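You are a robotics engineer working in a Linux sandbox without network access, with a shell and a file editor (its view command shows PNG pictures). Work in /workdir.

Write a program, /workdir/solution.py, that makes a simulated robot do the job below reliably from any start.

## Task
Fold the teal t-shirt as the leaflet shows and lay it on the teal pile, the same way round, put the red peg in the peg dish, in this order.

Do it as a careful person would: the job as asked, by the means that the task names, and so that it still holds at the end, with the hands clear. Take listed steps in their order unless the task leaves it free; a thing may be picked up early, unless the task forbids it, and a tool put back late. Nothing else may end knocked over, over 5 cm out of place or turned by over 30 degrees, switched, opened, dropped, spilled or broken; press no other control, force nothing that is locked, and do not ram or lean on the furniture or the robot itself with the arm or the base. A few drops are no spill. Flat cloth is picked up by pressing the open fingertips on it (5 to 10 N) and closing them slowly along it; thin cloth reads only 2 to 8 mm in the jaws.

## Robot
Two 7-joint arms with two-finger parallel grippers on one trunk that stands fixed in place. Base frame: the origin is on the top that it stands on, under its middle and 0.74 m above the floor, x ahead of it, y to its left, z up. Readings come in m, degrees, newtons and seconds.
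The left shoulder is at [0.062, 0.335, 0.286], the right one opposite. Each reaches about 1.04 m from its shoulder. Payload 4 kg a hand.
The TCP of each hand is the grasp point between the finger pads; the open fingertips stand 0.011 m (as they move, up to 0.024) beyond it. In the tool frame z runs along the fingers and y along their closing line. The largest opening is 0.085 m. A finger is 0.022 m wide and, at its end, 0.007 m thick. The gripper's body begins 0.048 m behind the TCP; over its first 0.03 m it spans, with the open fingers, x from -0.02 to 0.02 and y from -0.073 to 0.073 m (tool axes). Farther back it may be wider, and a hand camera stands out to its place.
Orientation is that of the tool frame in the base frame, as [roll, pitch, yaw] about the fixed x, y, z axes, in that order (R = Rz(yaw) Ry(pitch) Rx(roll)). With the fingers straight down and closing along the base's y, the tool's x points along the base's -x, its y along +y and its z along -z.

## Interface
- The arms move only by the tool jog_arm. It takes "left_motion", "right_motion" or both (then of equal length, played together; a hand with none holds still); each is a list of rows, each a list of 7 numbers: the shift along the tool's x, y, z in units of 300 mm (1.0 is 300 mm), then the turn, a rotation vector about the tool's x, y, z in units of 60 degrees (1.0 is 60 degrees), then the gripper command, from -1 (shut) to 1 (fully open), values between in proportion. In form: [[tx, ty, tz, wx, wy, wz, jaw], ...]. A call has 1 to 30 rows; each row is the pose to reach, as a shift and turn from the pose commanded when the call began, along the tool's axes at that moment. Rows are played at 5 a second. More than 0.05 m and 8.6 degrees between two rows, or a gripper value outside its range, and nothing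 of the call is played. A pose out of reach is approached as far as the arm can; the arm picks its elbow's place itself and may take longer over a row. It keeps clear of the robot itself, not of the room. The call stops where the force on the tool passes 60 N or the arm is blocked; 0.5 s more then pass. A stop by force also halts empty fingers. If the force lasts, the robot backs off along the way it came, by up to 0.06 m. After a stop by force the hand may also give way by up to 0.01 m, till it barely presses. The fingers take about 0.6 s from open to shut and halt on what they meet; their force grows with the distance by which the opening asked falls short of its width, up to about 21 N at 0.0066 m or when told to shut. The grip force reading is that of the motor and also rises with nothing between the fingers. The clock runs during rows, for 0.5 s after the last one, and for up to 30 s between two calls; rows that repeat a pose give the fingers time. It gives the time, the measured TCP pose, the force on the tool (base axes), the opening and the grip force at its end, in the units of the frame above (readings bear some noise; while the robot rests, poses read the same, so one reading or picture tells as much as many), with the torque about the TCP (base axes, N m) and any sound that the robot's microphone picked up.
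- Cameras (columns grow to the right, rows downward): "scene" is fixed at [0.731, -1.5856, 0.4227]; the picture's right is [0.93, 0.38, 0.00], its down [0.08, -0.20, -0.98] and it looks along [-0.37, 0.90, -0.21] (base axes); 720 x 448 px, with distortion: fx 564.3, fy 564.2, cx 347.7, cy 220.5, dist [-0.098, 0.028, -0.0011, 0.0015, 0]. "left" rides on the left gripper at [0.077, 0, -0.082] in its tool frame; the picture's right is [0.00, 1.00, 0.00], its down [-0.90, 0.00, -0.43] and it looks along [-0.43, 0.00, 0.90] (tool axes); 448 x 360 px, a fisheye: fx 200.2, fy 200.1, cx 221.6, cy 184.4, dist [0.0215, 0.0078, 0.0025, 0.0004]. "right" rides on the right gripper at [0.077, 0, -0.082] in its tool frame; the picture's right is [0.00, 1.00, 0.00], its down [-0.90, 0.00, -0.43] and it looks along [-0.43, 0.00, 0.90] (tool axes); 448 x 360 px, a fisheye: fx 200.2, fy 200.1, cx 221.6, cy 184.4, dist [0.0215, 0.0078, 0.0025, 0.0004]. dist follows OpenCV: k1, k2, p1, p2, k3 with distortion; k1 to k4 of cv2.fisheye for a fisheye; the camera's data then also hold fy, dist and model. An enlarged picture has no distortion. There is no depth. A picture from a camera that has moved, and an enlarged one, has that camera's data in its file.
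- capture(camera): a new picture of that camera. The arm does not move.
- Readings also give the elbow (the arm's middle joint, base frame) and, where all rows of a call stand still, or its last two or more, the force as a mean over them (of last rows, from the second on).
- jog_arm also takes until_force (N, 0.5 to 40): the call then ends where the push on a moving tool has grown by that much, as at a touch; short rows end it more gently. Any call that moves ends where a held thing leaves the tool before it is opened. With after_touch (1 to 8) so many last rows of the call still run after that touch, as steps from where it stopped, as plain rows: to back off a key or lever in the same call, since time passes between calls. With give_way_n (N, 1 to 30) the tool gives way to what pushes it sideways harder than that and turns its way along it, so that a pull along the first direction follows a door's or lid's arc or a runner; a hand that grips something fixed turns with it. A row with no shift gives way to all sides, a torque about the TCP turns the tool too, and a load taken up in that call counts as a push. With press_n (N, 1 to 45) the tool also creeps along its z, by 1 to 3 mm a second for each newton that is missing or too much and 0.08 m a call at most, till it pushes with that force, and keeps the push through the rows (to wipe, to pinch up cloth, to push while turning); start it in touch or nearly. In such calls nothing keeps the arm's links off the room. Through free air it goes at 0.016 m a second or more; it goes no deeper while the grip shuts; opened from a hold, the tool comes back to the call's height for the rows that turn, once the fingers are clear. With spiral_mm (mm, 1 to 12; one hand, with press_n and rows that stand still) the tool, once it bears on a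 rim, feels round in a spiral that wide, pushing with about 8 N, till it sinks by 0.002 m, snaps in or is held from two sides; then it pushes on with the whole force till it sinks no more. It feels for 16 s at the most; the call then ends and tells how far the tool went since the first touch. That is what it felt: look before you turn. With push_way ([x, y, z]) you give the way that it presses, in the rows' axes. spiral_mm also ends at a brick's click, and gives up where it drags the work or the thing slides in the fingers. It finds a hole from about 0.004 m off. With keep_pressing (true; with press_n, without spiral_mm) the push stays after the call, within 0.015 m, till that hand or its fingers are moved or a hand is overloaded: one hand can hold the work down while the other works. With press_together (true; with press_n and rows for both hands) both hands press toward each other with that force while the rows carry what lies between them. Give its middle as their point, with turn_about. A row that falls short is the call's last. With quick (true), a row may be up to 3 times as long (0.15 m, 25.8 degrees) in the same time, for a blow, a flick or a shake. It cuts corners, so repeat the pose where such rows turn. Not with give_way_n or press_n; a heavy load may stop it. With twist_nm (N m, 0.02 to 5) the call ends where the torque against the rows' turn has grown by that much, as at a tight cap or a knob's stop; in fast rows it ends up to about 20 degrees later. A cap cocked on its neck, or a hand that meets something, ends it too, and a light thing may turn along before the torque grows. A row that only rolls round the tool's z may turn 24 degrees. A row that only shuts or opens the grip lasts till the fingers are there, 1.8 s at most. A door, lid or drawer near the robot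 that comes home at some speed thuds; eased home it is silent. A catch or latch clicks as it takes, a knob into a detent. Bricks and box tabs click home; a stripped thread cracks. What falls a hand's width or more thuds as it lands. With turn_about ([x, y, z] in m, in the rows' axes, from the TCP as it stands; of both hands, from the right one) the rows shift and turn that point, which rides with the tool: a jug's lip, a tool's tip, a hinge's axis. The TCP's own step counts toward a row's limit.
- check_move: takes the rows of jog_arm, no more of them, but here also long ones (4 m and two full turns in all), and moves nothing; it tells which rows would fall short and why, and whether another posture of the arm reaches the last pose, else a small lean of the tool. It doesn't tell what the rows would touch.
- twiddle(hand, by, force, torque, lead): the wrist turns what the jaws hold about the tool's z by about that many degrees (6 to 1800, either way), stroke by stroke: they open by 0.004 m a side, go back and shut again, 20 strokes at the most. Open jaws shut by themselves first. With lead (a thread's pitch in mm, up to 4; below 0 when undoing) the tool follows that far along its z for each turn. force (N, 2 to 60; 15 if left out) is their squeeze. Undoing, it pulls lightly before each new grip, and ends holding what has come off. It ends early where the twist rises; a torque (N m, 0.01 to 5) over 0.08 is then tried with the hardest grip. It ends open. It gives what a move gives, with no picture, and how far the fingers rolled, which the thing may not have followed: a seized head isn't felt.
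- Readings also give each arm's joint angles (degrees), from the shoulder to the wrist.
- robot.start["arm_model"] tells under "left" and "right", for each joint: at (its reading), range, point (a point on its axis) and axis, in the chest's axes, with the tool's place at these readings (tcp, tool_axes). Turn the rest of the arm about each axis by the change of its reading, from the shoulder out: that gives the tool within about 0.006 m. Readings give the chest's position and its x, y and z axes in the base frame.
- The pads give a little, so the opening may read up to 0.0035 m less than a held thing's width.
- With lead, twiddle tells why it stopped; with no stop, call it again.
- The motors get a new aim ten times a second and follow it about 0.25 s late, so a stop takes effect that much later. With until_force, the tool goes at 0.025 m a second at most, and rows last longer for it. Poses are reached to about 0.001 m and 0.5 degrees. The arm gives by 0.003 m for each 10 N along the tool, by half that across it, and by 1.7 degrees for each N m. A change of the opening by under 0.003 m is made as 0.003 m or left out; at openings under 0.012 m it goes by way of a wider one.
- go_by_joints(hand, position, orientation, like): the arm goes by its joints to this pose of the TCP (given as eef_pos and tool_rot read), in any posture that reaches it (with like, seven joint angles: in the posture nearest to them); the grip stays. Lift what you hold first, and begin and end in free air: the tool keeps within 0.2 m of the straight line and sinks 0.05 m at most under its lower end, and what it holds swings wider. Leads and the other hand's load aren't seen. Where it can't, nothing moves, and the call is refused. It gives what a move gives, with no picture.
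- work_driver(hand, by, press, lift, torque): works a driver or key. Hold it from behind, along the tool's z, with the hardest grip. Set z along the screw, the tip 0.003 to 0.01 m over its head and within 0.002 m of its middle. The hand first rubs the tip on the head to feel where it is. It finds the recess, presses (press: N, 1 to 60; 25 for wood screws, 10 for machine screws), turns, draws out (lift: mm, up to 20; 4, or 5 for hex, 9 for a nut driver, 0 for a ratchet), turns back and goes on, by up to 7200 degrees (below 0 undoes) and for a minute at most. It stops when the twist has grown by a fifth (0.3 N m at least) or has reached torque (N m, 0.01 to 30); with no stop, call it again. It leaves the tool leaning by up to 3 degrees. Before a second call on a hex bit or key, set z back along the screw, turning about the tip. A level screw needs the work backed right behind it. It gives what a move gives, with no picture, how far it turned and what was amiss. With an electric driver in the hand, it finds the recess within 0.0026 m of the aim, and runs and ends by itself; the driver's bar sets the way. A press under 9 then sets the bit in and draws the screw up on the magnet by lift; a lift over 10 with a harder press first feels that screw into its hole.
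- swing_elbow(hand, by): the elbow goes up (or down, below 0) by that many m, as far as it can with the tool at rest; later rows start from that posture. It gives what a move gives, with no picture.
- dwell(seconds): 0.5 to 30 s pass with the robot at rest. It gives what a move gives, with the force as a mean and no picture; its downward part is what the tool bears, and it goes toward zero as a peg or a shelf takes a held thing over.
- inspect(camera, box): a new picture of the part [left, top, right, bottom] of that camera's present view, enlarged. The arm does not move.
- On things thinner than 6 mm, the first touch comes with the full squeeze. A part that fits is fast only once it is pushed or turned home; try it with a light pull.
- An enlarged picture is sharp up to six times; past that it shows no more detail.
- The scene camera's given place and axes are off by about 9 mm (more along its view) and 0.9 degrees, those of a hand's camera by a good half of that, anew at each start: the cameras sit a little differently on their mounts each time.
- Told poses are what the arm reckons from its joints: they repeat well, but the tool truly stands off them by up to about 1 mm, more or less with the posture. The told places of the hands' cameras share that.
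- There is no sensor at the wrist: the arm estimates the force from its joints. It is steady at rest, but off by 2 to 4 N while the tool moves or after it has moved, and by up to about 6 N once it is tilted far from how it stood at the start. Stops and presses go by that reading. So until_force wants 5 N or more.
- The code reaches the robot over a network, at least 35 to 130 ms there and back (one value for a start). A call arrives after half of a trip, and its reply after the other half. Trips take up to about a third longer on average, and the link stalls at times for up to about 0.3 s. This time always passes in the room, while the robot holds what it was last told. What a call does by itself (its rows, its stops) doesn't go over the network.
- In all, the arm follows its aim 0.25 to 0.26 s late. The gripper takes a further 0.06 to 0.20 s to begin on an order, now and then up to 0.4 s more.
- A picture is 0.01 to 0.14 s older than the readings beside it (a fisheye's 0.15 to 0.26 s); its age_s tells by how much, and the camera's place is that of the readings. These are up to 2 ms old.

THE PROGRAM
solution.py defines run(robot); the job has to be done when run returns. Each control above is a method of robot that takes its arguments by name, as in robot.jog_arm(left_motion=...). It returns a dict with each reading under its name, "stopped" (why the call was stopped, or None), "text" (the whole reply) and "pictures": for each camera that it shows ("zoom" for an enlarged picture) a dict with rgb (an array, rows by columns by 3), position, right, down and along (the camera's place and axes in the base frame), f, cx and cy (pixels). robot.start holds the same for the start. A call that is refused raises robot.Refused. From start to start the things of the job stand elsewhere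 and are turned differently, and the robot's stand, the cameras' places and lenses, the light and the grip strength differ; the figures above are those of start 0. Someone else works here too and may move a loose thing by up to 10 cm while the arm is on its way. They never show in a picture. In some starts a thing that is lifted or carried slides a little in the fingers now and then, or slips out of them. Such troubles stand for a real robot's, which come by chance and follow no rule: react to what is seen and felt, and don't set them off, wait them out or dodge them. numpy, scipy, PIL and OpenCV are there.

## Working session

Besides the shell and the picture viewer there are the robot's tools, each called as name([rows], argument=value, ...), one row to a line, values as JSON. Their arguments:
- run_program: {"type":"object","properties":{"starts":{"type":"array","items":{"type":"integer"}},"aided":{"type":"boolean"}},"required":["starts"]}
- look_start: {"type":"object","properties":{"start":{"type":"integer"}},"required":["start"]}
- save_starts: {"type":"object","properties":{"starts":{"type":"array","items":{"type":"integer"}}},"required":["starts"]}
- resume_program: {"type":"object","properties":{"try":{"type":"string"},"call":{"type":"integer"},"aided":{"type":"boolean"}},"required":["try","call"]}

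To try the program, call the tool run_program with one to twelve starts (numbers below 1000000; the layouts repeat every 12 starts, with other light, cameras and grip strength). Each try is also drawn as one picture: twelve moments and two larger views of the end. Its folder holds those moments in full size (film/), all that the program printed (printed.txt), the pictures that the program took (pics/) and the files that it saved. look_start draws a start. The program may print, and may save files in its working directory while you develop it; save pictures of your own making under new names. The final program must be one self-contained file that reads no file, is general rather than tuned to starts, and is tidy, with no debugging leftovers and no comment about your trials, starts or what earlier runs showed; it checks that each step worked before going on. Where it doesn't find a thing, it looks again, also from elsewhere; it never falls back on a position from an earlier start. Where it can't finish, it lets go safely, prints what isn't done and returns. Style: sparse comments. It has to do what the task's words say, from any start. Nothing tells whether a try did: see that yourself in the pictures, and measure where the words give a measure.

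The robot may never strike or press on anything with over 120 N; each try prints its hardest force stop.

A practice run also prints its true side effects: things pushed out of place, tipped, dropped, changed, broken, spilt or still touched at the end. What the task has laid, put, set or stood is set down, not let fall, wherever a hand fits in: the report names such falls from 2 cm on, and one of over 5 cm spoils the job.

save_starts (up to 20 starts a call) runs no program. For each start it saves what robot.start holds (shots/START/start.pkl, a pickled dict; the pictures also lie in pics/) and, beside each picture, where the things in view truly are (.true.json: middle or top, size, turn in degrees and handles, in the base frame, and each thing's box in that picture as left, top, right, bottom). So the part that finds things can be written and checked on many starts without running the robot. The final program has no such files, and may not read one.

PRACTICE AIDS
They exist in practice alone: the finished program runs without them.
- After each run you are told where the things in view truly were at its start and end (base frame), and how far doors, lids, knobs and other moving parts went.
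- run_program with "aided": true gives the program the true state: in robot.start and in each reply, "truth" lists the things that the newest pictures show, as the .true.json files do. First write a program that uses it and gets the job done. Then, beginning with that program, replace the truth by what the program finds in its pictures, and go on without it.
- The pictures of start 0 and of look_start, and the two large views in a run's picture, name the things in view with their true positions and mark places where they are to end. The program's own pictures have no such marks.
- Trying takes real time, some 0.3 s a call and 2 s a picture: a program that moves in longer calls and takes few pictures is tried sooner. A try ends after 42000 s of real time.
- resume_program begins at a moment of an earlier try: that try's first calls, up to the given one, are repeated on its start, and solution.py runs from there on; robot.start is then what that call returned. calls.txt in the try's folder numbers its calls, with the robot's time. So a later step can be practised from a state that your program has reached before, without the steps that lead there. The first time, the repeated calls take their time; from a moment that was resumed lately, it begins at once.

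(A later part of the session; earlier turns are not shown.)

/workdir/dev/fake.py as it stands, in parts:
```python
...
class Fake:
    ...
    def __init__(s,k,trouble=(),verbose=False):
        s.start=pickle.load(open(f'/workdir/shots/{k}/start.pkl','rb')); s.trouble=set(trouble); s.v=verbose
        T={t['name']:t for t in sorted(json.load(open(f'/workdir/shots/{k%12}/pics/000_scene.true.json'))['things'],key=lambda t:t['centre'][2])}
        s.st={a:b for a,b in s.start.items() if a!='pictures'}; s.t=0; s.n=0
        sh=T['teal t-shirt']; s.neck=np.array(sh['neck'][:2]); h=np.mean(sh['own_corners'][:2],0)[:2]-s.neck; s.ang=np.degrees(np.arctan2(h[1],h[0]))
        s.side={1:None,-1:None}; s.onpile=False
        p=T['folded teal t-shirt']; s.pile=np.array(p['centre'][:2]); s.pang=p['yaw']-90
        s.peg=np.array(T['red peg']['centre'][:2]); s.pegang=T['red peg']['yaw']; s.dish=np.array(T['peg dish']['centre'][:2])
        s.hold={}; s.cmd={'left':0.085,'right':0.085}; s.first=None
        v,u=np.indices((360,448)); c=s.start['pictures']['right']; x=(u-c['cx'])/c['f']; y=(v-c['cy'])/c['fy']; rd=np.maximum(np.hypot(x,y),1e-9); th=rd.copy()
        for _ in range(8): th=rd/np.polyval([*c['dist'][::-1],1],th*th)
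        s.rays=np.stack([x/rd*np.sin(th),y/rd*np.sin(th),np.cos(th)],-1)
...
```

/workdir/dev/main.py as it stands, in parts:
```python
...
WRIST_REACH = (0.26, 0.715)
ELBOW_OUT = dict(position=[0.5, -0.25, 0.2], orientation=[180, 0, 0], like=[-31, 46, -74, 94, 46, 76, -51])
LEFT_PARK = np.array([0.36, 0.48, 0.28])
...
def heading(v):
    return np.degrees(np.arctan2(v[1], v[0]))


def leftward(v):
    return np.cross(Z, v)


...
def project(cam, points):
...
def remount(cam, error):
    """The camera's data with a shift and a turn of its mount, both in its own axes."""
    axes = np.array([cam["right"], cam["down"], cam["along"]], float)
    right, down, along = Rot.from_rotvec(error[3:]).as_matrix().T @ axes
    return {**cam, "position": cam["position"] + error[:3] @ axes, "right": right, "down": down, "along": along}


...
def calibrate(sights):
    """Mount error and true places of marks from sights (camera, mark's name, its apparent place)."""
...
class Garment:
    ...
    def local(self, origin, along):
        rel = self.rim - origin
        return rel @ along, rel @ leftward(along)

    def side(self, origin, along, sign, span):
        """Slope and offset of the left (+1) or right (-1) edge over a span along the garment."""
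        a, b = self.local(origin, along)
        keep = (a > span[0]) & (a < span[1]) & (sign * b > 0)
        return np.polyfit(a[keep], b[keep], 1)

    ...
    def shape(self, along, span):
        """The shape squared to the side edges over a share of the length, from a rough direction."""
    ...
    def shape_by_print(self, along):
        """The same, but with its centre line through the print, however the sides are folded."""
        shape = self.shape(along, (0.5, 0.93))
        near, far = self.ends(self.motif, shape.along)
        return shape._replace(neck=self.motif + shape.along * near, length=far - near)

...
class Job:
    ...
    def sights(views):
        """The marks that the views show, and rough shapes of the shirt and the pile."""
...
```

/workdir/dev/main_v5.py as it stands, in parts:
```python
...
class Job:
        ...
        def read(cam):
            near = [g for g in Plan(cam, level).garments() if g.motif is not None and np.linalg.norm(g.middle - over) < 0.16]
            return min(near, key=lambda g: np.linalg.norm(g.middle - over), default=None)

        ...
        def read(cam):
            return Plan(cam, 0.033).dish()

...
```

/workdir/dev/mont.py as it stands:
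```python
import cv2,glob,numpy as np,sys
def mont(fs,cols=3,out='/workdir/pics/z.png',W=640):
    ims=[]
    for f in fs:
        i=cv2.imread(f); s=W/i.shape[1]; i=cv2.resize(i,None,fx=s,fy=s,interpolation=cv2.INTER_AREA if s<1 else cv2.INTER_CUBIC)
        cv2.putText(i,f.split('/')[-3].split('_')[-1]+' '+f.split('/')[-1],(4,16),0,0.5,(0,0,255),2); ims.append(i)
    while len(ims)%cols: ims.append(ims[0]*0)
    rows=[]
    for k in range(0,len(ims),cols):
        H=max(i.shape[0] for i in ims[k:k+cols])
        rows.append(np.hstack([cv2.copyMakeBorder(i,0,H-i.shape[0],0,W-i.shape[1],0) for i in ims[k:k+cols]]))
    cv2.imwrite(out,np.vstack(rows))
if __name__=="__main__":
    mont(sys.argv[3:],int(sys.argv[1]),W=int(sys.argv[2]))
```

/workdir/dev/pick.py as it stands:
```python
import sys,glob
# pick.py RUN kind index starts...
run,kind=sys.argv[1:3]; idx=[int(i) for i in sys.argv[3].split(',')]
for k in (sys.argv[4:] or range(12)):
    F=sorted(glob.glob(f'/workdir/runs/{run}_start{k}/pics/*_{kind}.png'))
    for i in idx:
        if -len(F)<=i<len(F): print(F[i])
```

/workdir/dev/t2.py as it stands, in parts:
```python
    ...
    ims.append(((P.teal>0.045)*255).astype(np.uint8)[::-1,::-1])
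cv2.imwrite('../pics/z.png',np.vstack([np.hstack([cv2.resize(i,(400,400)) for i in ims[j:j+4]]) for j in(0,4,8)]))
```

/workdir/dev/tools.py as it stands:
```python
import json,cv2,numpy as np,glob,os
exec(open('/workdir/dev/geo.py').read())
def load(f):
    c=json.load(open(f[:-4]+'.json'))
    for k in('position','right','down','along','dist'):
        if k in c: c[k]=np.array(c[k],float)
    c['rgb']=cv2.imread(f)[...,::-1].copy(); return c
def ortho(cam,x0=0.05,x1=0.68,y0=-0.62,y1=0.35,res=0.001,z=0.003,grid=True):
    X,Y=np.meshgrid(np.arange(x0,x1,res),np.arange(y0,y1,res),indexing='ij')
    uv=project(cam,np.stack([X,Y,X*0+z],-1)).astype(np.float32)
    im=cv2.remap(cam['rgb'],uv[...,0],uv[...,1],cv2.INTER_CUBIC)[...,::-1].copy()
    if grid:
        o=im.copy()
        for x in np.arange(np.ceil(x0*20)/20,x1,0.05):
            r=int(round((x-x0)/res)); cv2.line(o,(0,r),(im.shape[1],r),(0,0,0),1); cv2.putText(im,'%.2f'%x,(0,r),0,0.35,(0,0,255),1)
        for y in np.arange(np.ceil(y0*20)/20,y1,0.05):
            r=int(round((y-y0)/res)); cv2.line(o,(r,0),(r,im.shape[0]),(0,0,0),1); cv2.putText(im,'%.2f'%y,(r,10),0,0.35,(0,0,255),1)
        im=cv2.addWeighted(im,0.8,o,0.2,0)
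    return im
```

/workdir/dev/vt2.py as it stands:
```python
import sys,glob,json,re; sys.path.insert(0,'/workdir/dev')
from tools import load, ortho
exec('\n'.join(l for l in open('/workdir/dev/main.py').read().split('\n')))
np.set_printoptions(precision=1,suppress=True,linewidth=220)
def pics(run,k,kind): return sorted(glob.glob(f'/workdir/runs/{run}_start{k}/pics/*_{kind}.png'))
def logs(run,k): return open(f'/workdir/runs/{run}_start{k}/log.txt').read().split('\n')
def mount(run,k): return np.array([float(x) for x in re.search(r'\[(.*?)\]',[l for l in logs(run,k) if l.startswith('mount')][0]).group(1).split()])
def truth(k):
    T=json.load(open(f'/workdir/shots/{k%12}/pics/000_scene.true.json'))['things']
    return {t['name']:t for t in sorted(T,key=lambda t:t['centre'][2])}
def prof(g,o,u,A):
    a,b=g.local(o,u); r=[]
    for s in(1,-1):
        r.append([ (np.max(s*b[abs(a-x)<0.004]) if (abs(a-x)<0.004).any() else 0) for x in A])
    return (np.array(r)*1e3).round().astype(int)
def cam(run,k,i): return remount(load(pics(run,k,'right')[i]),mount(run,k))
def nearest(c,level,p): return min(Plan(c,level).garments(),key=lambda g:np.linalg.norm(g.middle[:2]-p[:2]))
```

View /workdir/runs/014_start24/film.png

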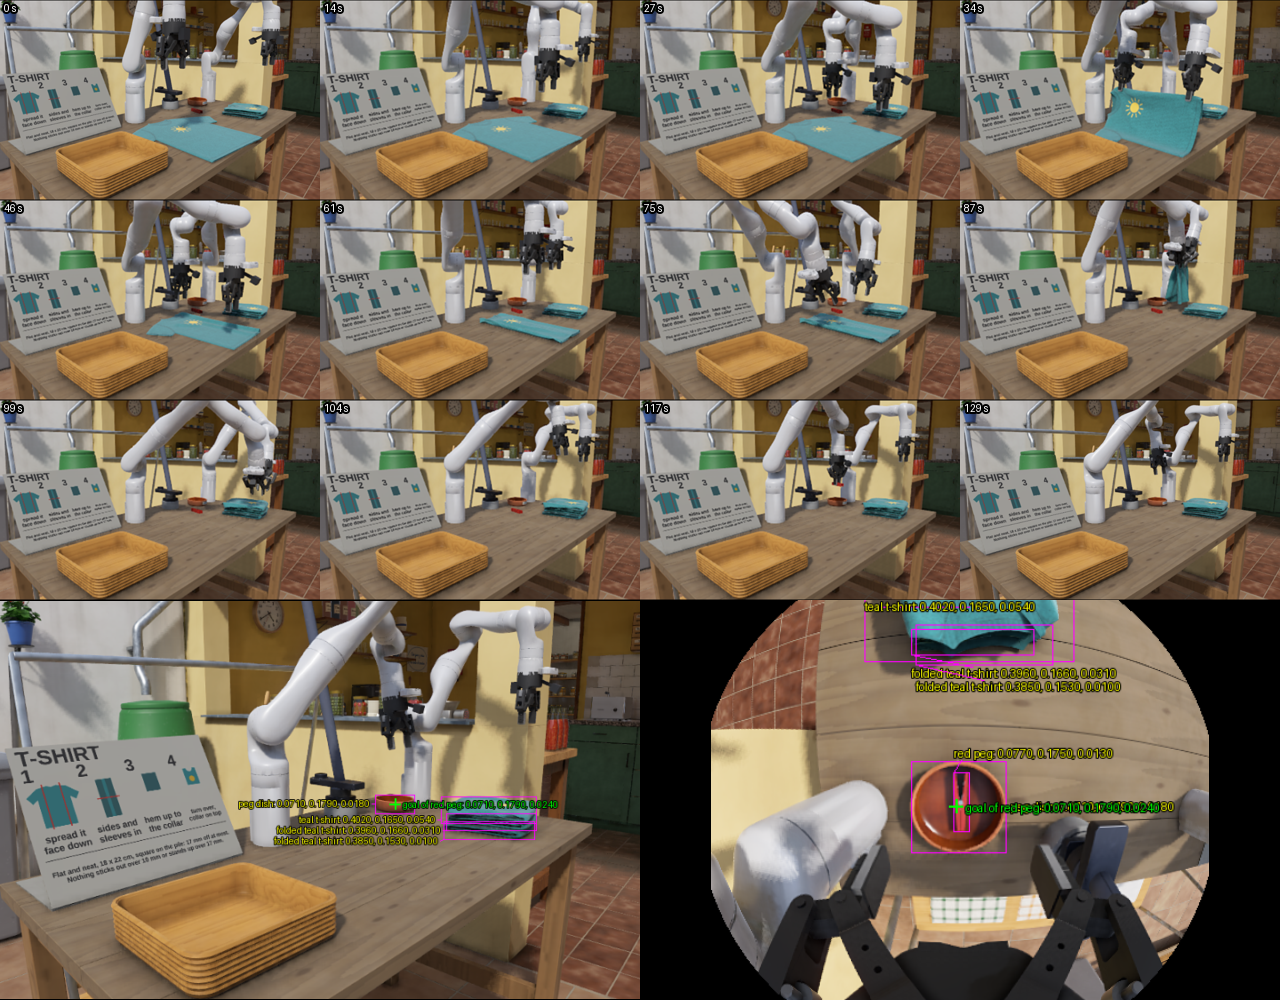

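```bash
cd /workdir/dev; cat > t4.py <<'E'
exec(open('vt2.py').read())
run=sys.argv[1]
A=np.arange(-0.09,0.101,0.021); ims=[]
for k in map(int,sys.argv[2:]):
    F=pics(run,k,'right'); views=[load(f) for f in F[1:5]]
    m,marks=calibrate(Job.sights(views)[0])
    T=truth(k); p=T['folded teal t-shirt']; c=np.array([*p['centre'][:2],0]); a=np.radians(p['yaw']-90); d=np.array([np.cos(a),np.sin(a),0])
    g0=nearest(remount(load(F[10]),m),marks['pile'][2],c); P0=prof(g0,c,d,A); a0,b0=g0.local(c,d)
    cm=remount(load(F[13]),m); g=nearest(cm,0.058,c); P=prof(g,c,d,A); a_,b_=g.local(c,d)
    print(k,'L',P[0].min(),P[0].max(),'R',P[1].min(),P[1].max(),'W',(P[0]+P[1]).min(),(P[0]+P[1]).max(),'ends',round(a_.min()*1e3),round(a_.max()*1e3),'len',round(np.ptp(a_)*1e3),
      '| pile L',P0[0].max(),'R',P0[1].max(),'ends',round(a0.min()*1e3),round(a0.max()*1e3), '| turn %.1f'%(heading(g.shape(d,(0.25,0.8)).along)-heading(d)))
    u,v=np.meshgrid(np.linspace(0.15,-0.15,420),np.linspace(0.15,-0.15,420),indexing='ij')
    px=project(cm,c+u[...,None]*d+v[...,None]*leftward(d)+0.06*Z).astype(np.float32)
    im=cv2.remap(np.ascontiguousarray(cm['rgb']),px[...,0],px[...,1],cv2.INTER_CUBIC)[...,::-1].copy()
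    q=np.c_[(0.15-b0)/0.3*420,(0.15-a0)/0.3*420].round().astype(np.int32); cv2.polylines(im,[q],True,(0,0,255),1); cv2.putText(im,str(k),(5,22),0,0.8,(0,0,255),2); ims.append(im)
cv2.imwrite('../pics/top.png',np.vstack([np.hstack(ims[j:j+4]) for j in range(0,len(ims),4)]))
E
python3 t4.py 014 $(seq 24 35)
cat > t5.py <<'E'
exec(open('vt2.py').read())
run=sys.argv[1]; ims=[]
for k in map(int,sys.argv[2:]):
    cam_=load(f'/workdir/runs/{run}_start{k}/pics/000_scene.png'); f=sorted(glob.glob(f'/workdir/runs/{run}_start{k}/film/*.png'))[-1]; im=cv2.imread(f); s=im.shape[1]/720
    c=np.array(truth(k)['folded teal t-shirt']['centre']); uv=project(cam_,c+0.015*Z)*s; w=cam_['f']*s*0.2/np.linalg.norm(c-cam_['position'])
    M=np.array([[w/210,0,uv[0]-w],[0,w/210,uv[1]-w*0.55]]); o=cv2.warpAffine(im,M,(420,230),flags=cv2.INTER_CUBIC|cv2.WARP_INVERSE_MAP); cv2.putText(o,str(k),(5,22),0,0.8,(0,0,255),2); ims.append(o)
cv2.imwrite('../pics/side.png',np.vstack([np.hstack(ims[j:j+4]) for j in range(0,len(ims),4)]))
E
python3 t5.py 014 $(seq 24 35)
```

```text
24 L 83 93 R 87 101 W 170 194 ends -117 111 len 228 | pile L 92 R 93 ends -108 111 | turn 1.4
25 L 88 91 R 90 100 W 178 189 ends -118 109 len 227 | pile L 91 R 90 ends -106 111 | turn 1.9
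26 L 82 88 R 86 100 W 171 184 ends -113 116 len 229 | pile L 91 R 92 ends -106 111 | turn 4.0
27 L 89 95 R 87 94 W 178 188 ends -119 109 len 228 | pile L 91 R 91 ends -108 111 | turn 1.2
28 L 84 91 R 86 95 W 170 186 ends -119 110 len 229 | pile L 91 R 93 ends -111 112 | turn 0.7
29 L 89 91 R 87 99 W 177 189 ends -118 110 len 228 | pile L 91 R 91 ends -110 110 | turn 2.5
30 L 89 91 R 85 108 W 174 199 ends -116 110 len 226 | pile L 91 R 92 ends -107 111 | turn 4.1
31 L 88 97 R 85 91 W 173 187 ends -118 111 len 229 | pile L 92 R 92 ends -107 112 | turn -0.0
32 L 86 90 R 88 110 W 174 198 ends -117 111 len 228 | pile L 90 R 92 ends -106 112 | turn 4.4
33 L 88 97 R 84 91 W 172 188 ends -116 109 len 225 | pile L 91 R 90 ends -107 109 | turn -0.8
34 L 90 95 R 83 88 W 176 182 ends -116 112 len 228 | pile L 91 R 91 ends -107 112 | turn -1.2
35 L 92 96 R 83 101 W 175 196 ends -116 108 len 224 | pile L 92 R 90 ends -108 109 | turn 3.1
```

View /workdir/pics/top.png

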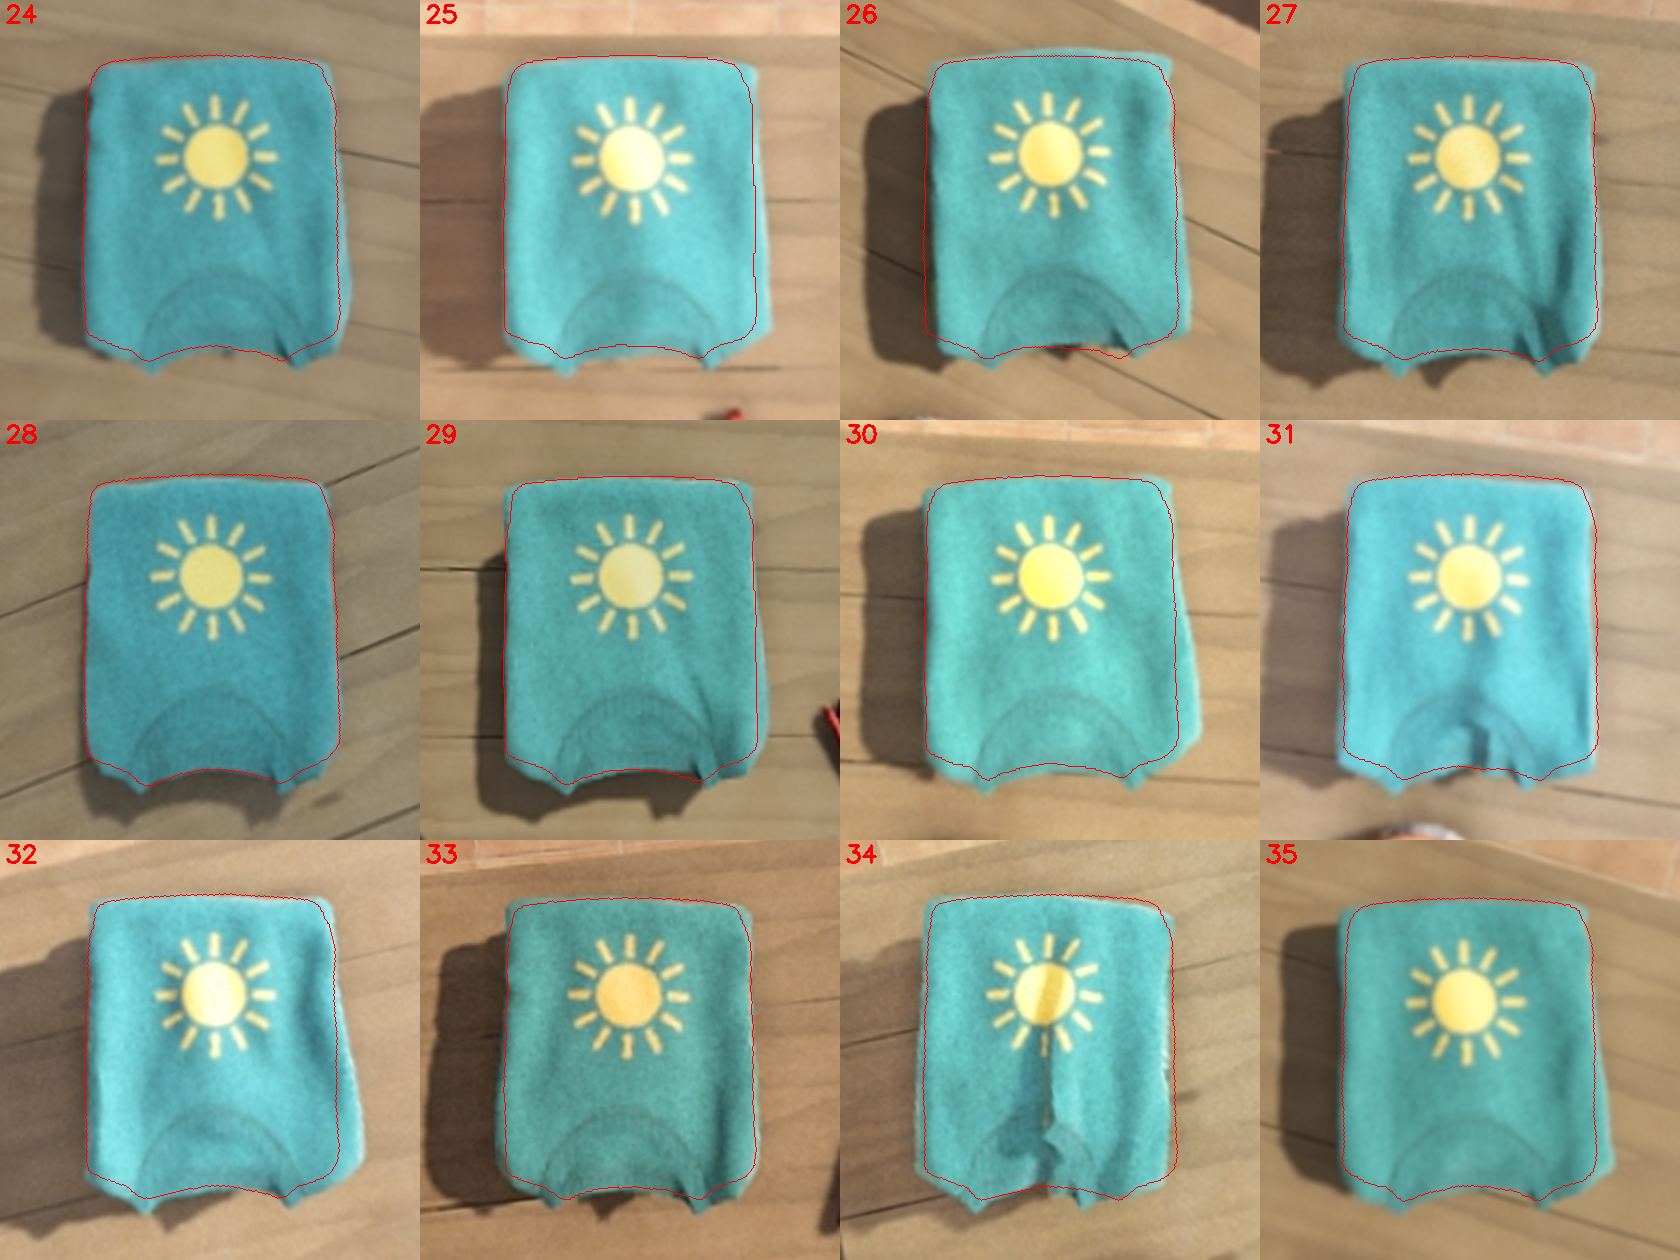

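View /workdir/pics/side.png

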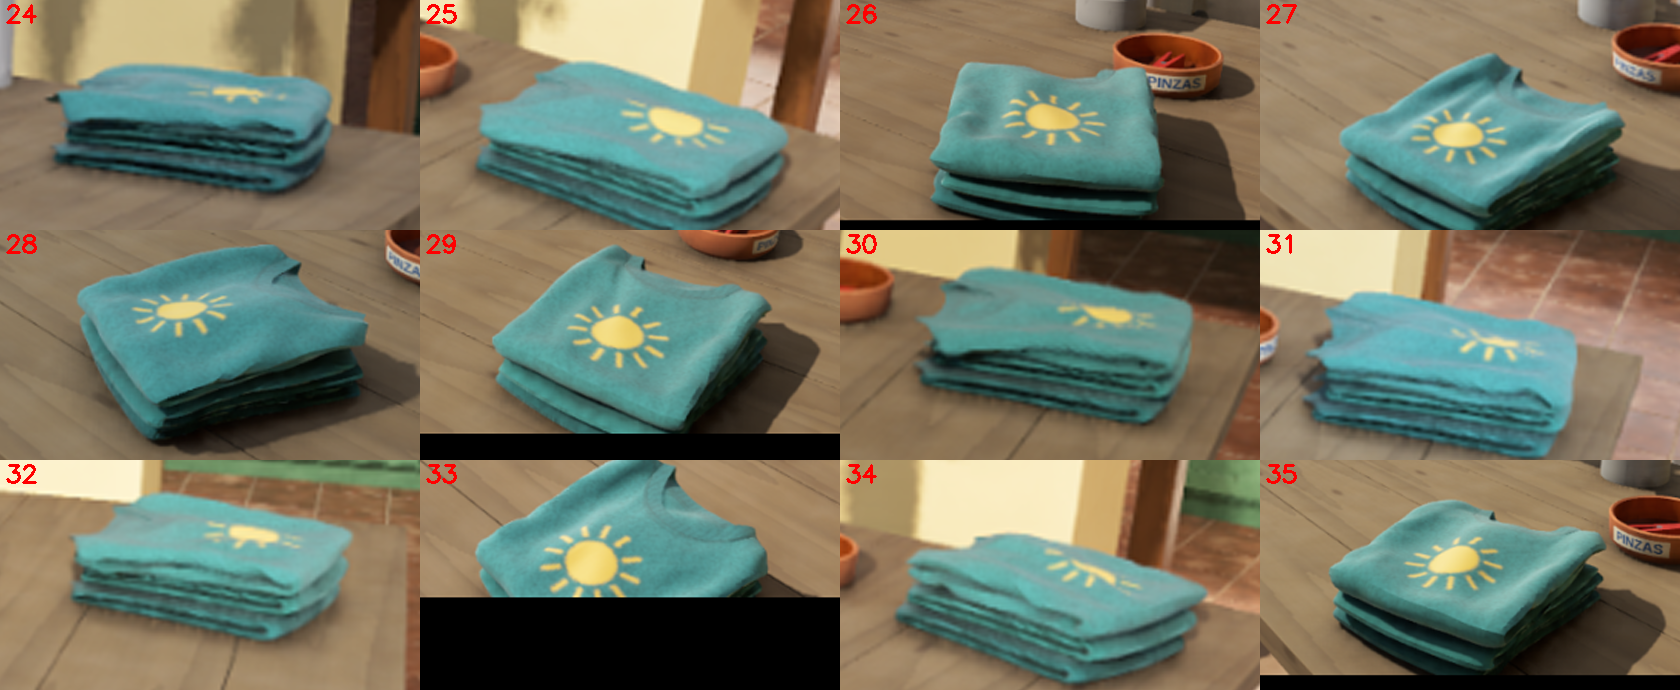

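```bash
cd /workdir/dev; cat > t6.py <<'E'
exec(open('vt2.py').read())
run=sys.argv[1]
A=np.array([0.02,0.04,0.06,0.09,0.12,0.16,0.21,0.26,0.32,0.38,0.42]); ims=[]
for k in map(int,sys.argv[2:]):
    F=pics(run,k,'right'); views=[load(f) for f in F[1:5]]
    m,marks=calibrate(Job.sights(views)[0])
    cm=remount(load(F[9]),m); g=nearest(cm,0.009,np.array([0.37,-0.2,0])); s=g.shape_by_print(X); P=prof(g,s.neck,s.along,A)
    T=truth(k); p=T['folded teal t-shirt']; c=np.array([*p['centre'][:2],0]); a=np.radians(p['yaw']-90); d=np.array([np.cos(a),np.sin(a),0])
    g2=nearest(remount(load(F[13]),m),0.058,c); o=g2.motif-d*0.144; P2=prof(g2,o,d,A[:6])
    print(k,'strip L',P[0],'R',P[1],'\n   final L',P2[0],'               R',P2[1],'print at',((g2.motif-c)@leftward(d)*1e3).round())
    u,v=np.meshgrid(np.linspace(0.46,-0.04,700),np.linspace(0.1,-0.11,294),indexing='ij')
    px=project(cm,s.neck+u[...,None]*s.along+v[...,None]*leftward(s.along)+0.009*Z).astype(np.float32)
    im=cv2.remap(np.ascontiguousarray(cm['rgb']),px[...,0],px[...,1],cv2.INTER_CUBIC)[...,::-1].copy(); cv2.putText(im,str(k),(5,22),0,0.8,(0,0,255),2); ims.append(im)
cv2.imwrite('../pics/z.png',np.vstack([np.hstack(ims[j:j+6]) for j in range(0,len(ims),6)]))
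E
python3 t6.py 014 $(seq 24 35); cp ../pics/z.png ../pics/strips.png; python3 mont.py 4 448 $(python3 pick.py 014 right 12 $(seq 24 35))
```

```text
24 strip L [89 90 90 91 91 92 92 91 91 92 91] R [94 94 91 88 89 87 86 85 84 87 89] 
   final L [96 97 98 96 95 93]                R [92 96 97 93 90 86] print at -5.0
25 strip L [91 91 92 91 91 92 93 92 89 89 88] R [96 93 92 93 91 90 91 90 90 89 92] 
   final L [90 90 91 91 90 91]                R [99 99 98 96 94 90] print at -1.0
26 strip L [87 87 87 86 85 86 85 81 83 84 83] R [92 92 92 92 89 87 88 88 88 89 87] 
   final L [83 83 84 86 86 87]                R [ 99 101  99  96  93  87] print at -0.0
27 strip L [91 91 91 90 90 90 89 90 90 91 90] R [92 94 93 91 89 89 89 89 90 91 90] 
   final L [93 93 92 92 91 89]                R [93 94 95 94 91 89] print at 1.0
28 strip L [87 88 89 88 89 91 93 93 94 94 93] R [86 87 86 88 87 85 84 85 84 87 89] 
   final L [90 92 92 91 90 88]                R [91 93 94 91 89 87] print at -1.0
29 strip L [88 89 89 88 89 88 89 89 90 90 90] R [91 92 90 88 89 88 88 87 87 89 90] 
   final L [91 91 91 92 90 91]                R [94 98 98 94 91 87] print at -1.0
30 strip L [91 92 92 92 91 91 90 89 89 89 87] R [89 90 89 90 88 87 87 88 86 88 91] 
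   final L [90 91 91 90 89 89]                R [100 108 106 103  98  91] print at -0.0
31 strip L [95 94 93 93 92 91 91 90 89 90 89] R [90 90 90 89 84 85 85 84 82 87 92] 
   final L [95 95 93 92 91 89]                R [91 91 92 90 88 88] print at 1.0
32 strip L [92 91 91 91 91 91 91 92 91 91 88] R [92 92 90 88 86 86 86 85 85 87 89] 
   final L [92 91 91 91 90 89]                R [105 107 106 101  95  88] print at -3.0
33 strip L [88 89 90 89 88 91 91 92 91 91 86] R [88 88 87 86 85 83 84 83 83 85 86] 
   final L [92 95 96 93 90 89]                R [90 92 92 90 88 87] print at 1.0
34 strip L [92 92 92 93 91 92 93 92 91 92 91] R [88 89 89 85 87 86 87 87 85 87 90] 
   final L [91 91 91 91 90 87]                R [88 89 91 88 88 90] print at 4.0
35 strip L [89 90 90 89 89 90 90 89 88 89 85] R [89 90 91 89 90 89 90 89 87 90 91] 
   final L [88 91 91 91 89 90]                R [104 106 103 101  95  91] print at 4.0
```

View /workdir/pics/strips.png

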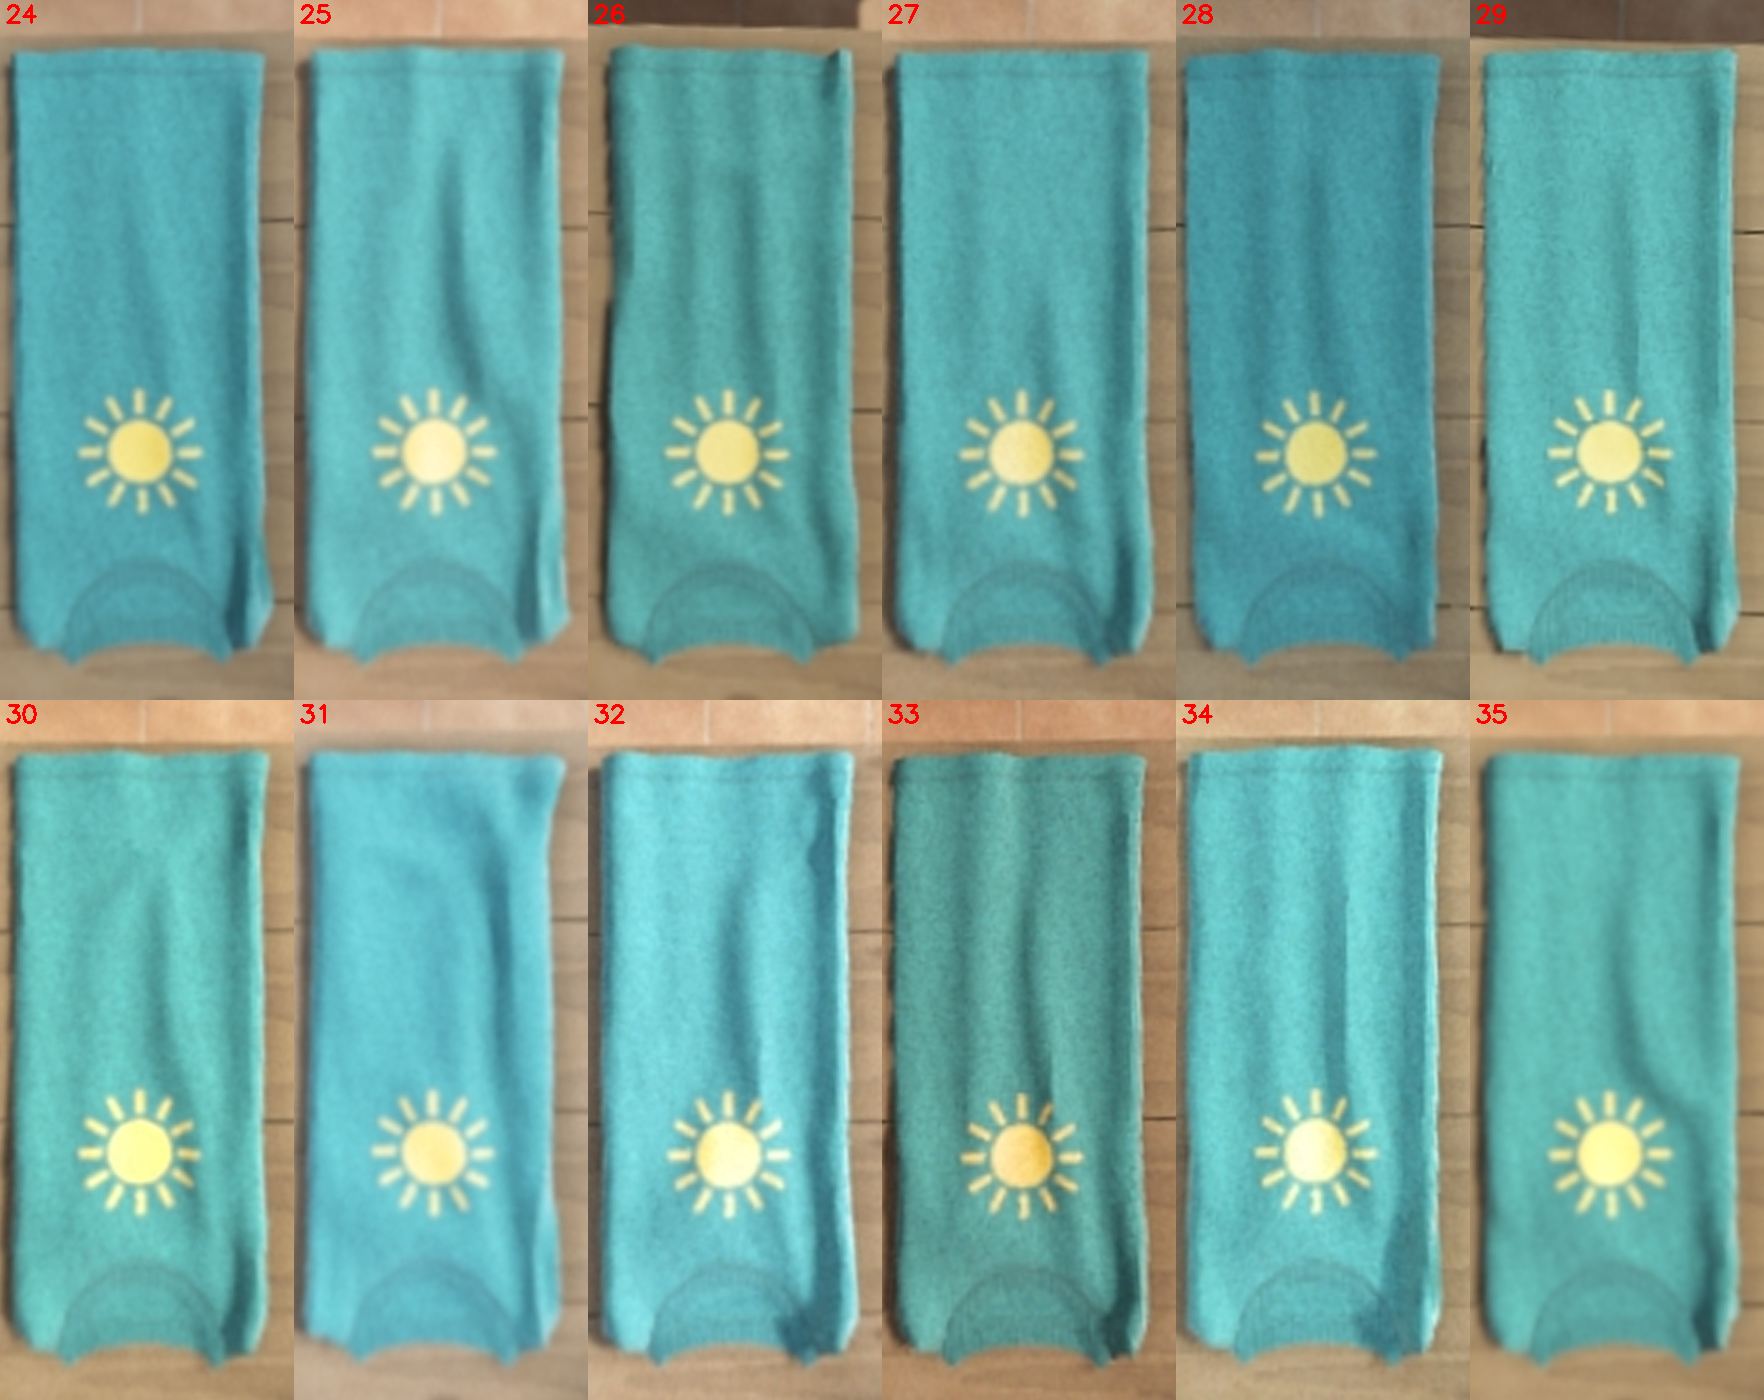

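```bash
cd /workdir/dev; python3 mont.py 2 800 $(python3 pick.py 013 zoom 1,3 12 13 17 22)
```

```text
(no output)
```

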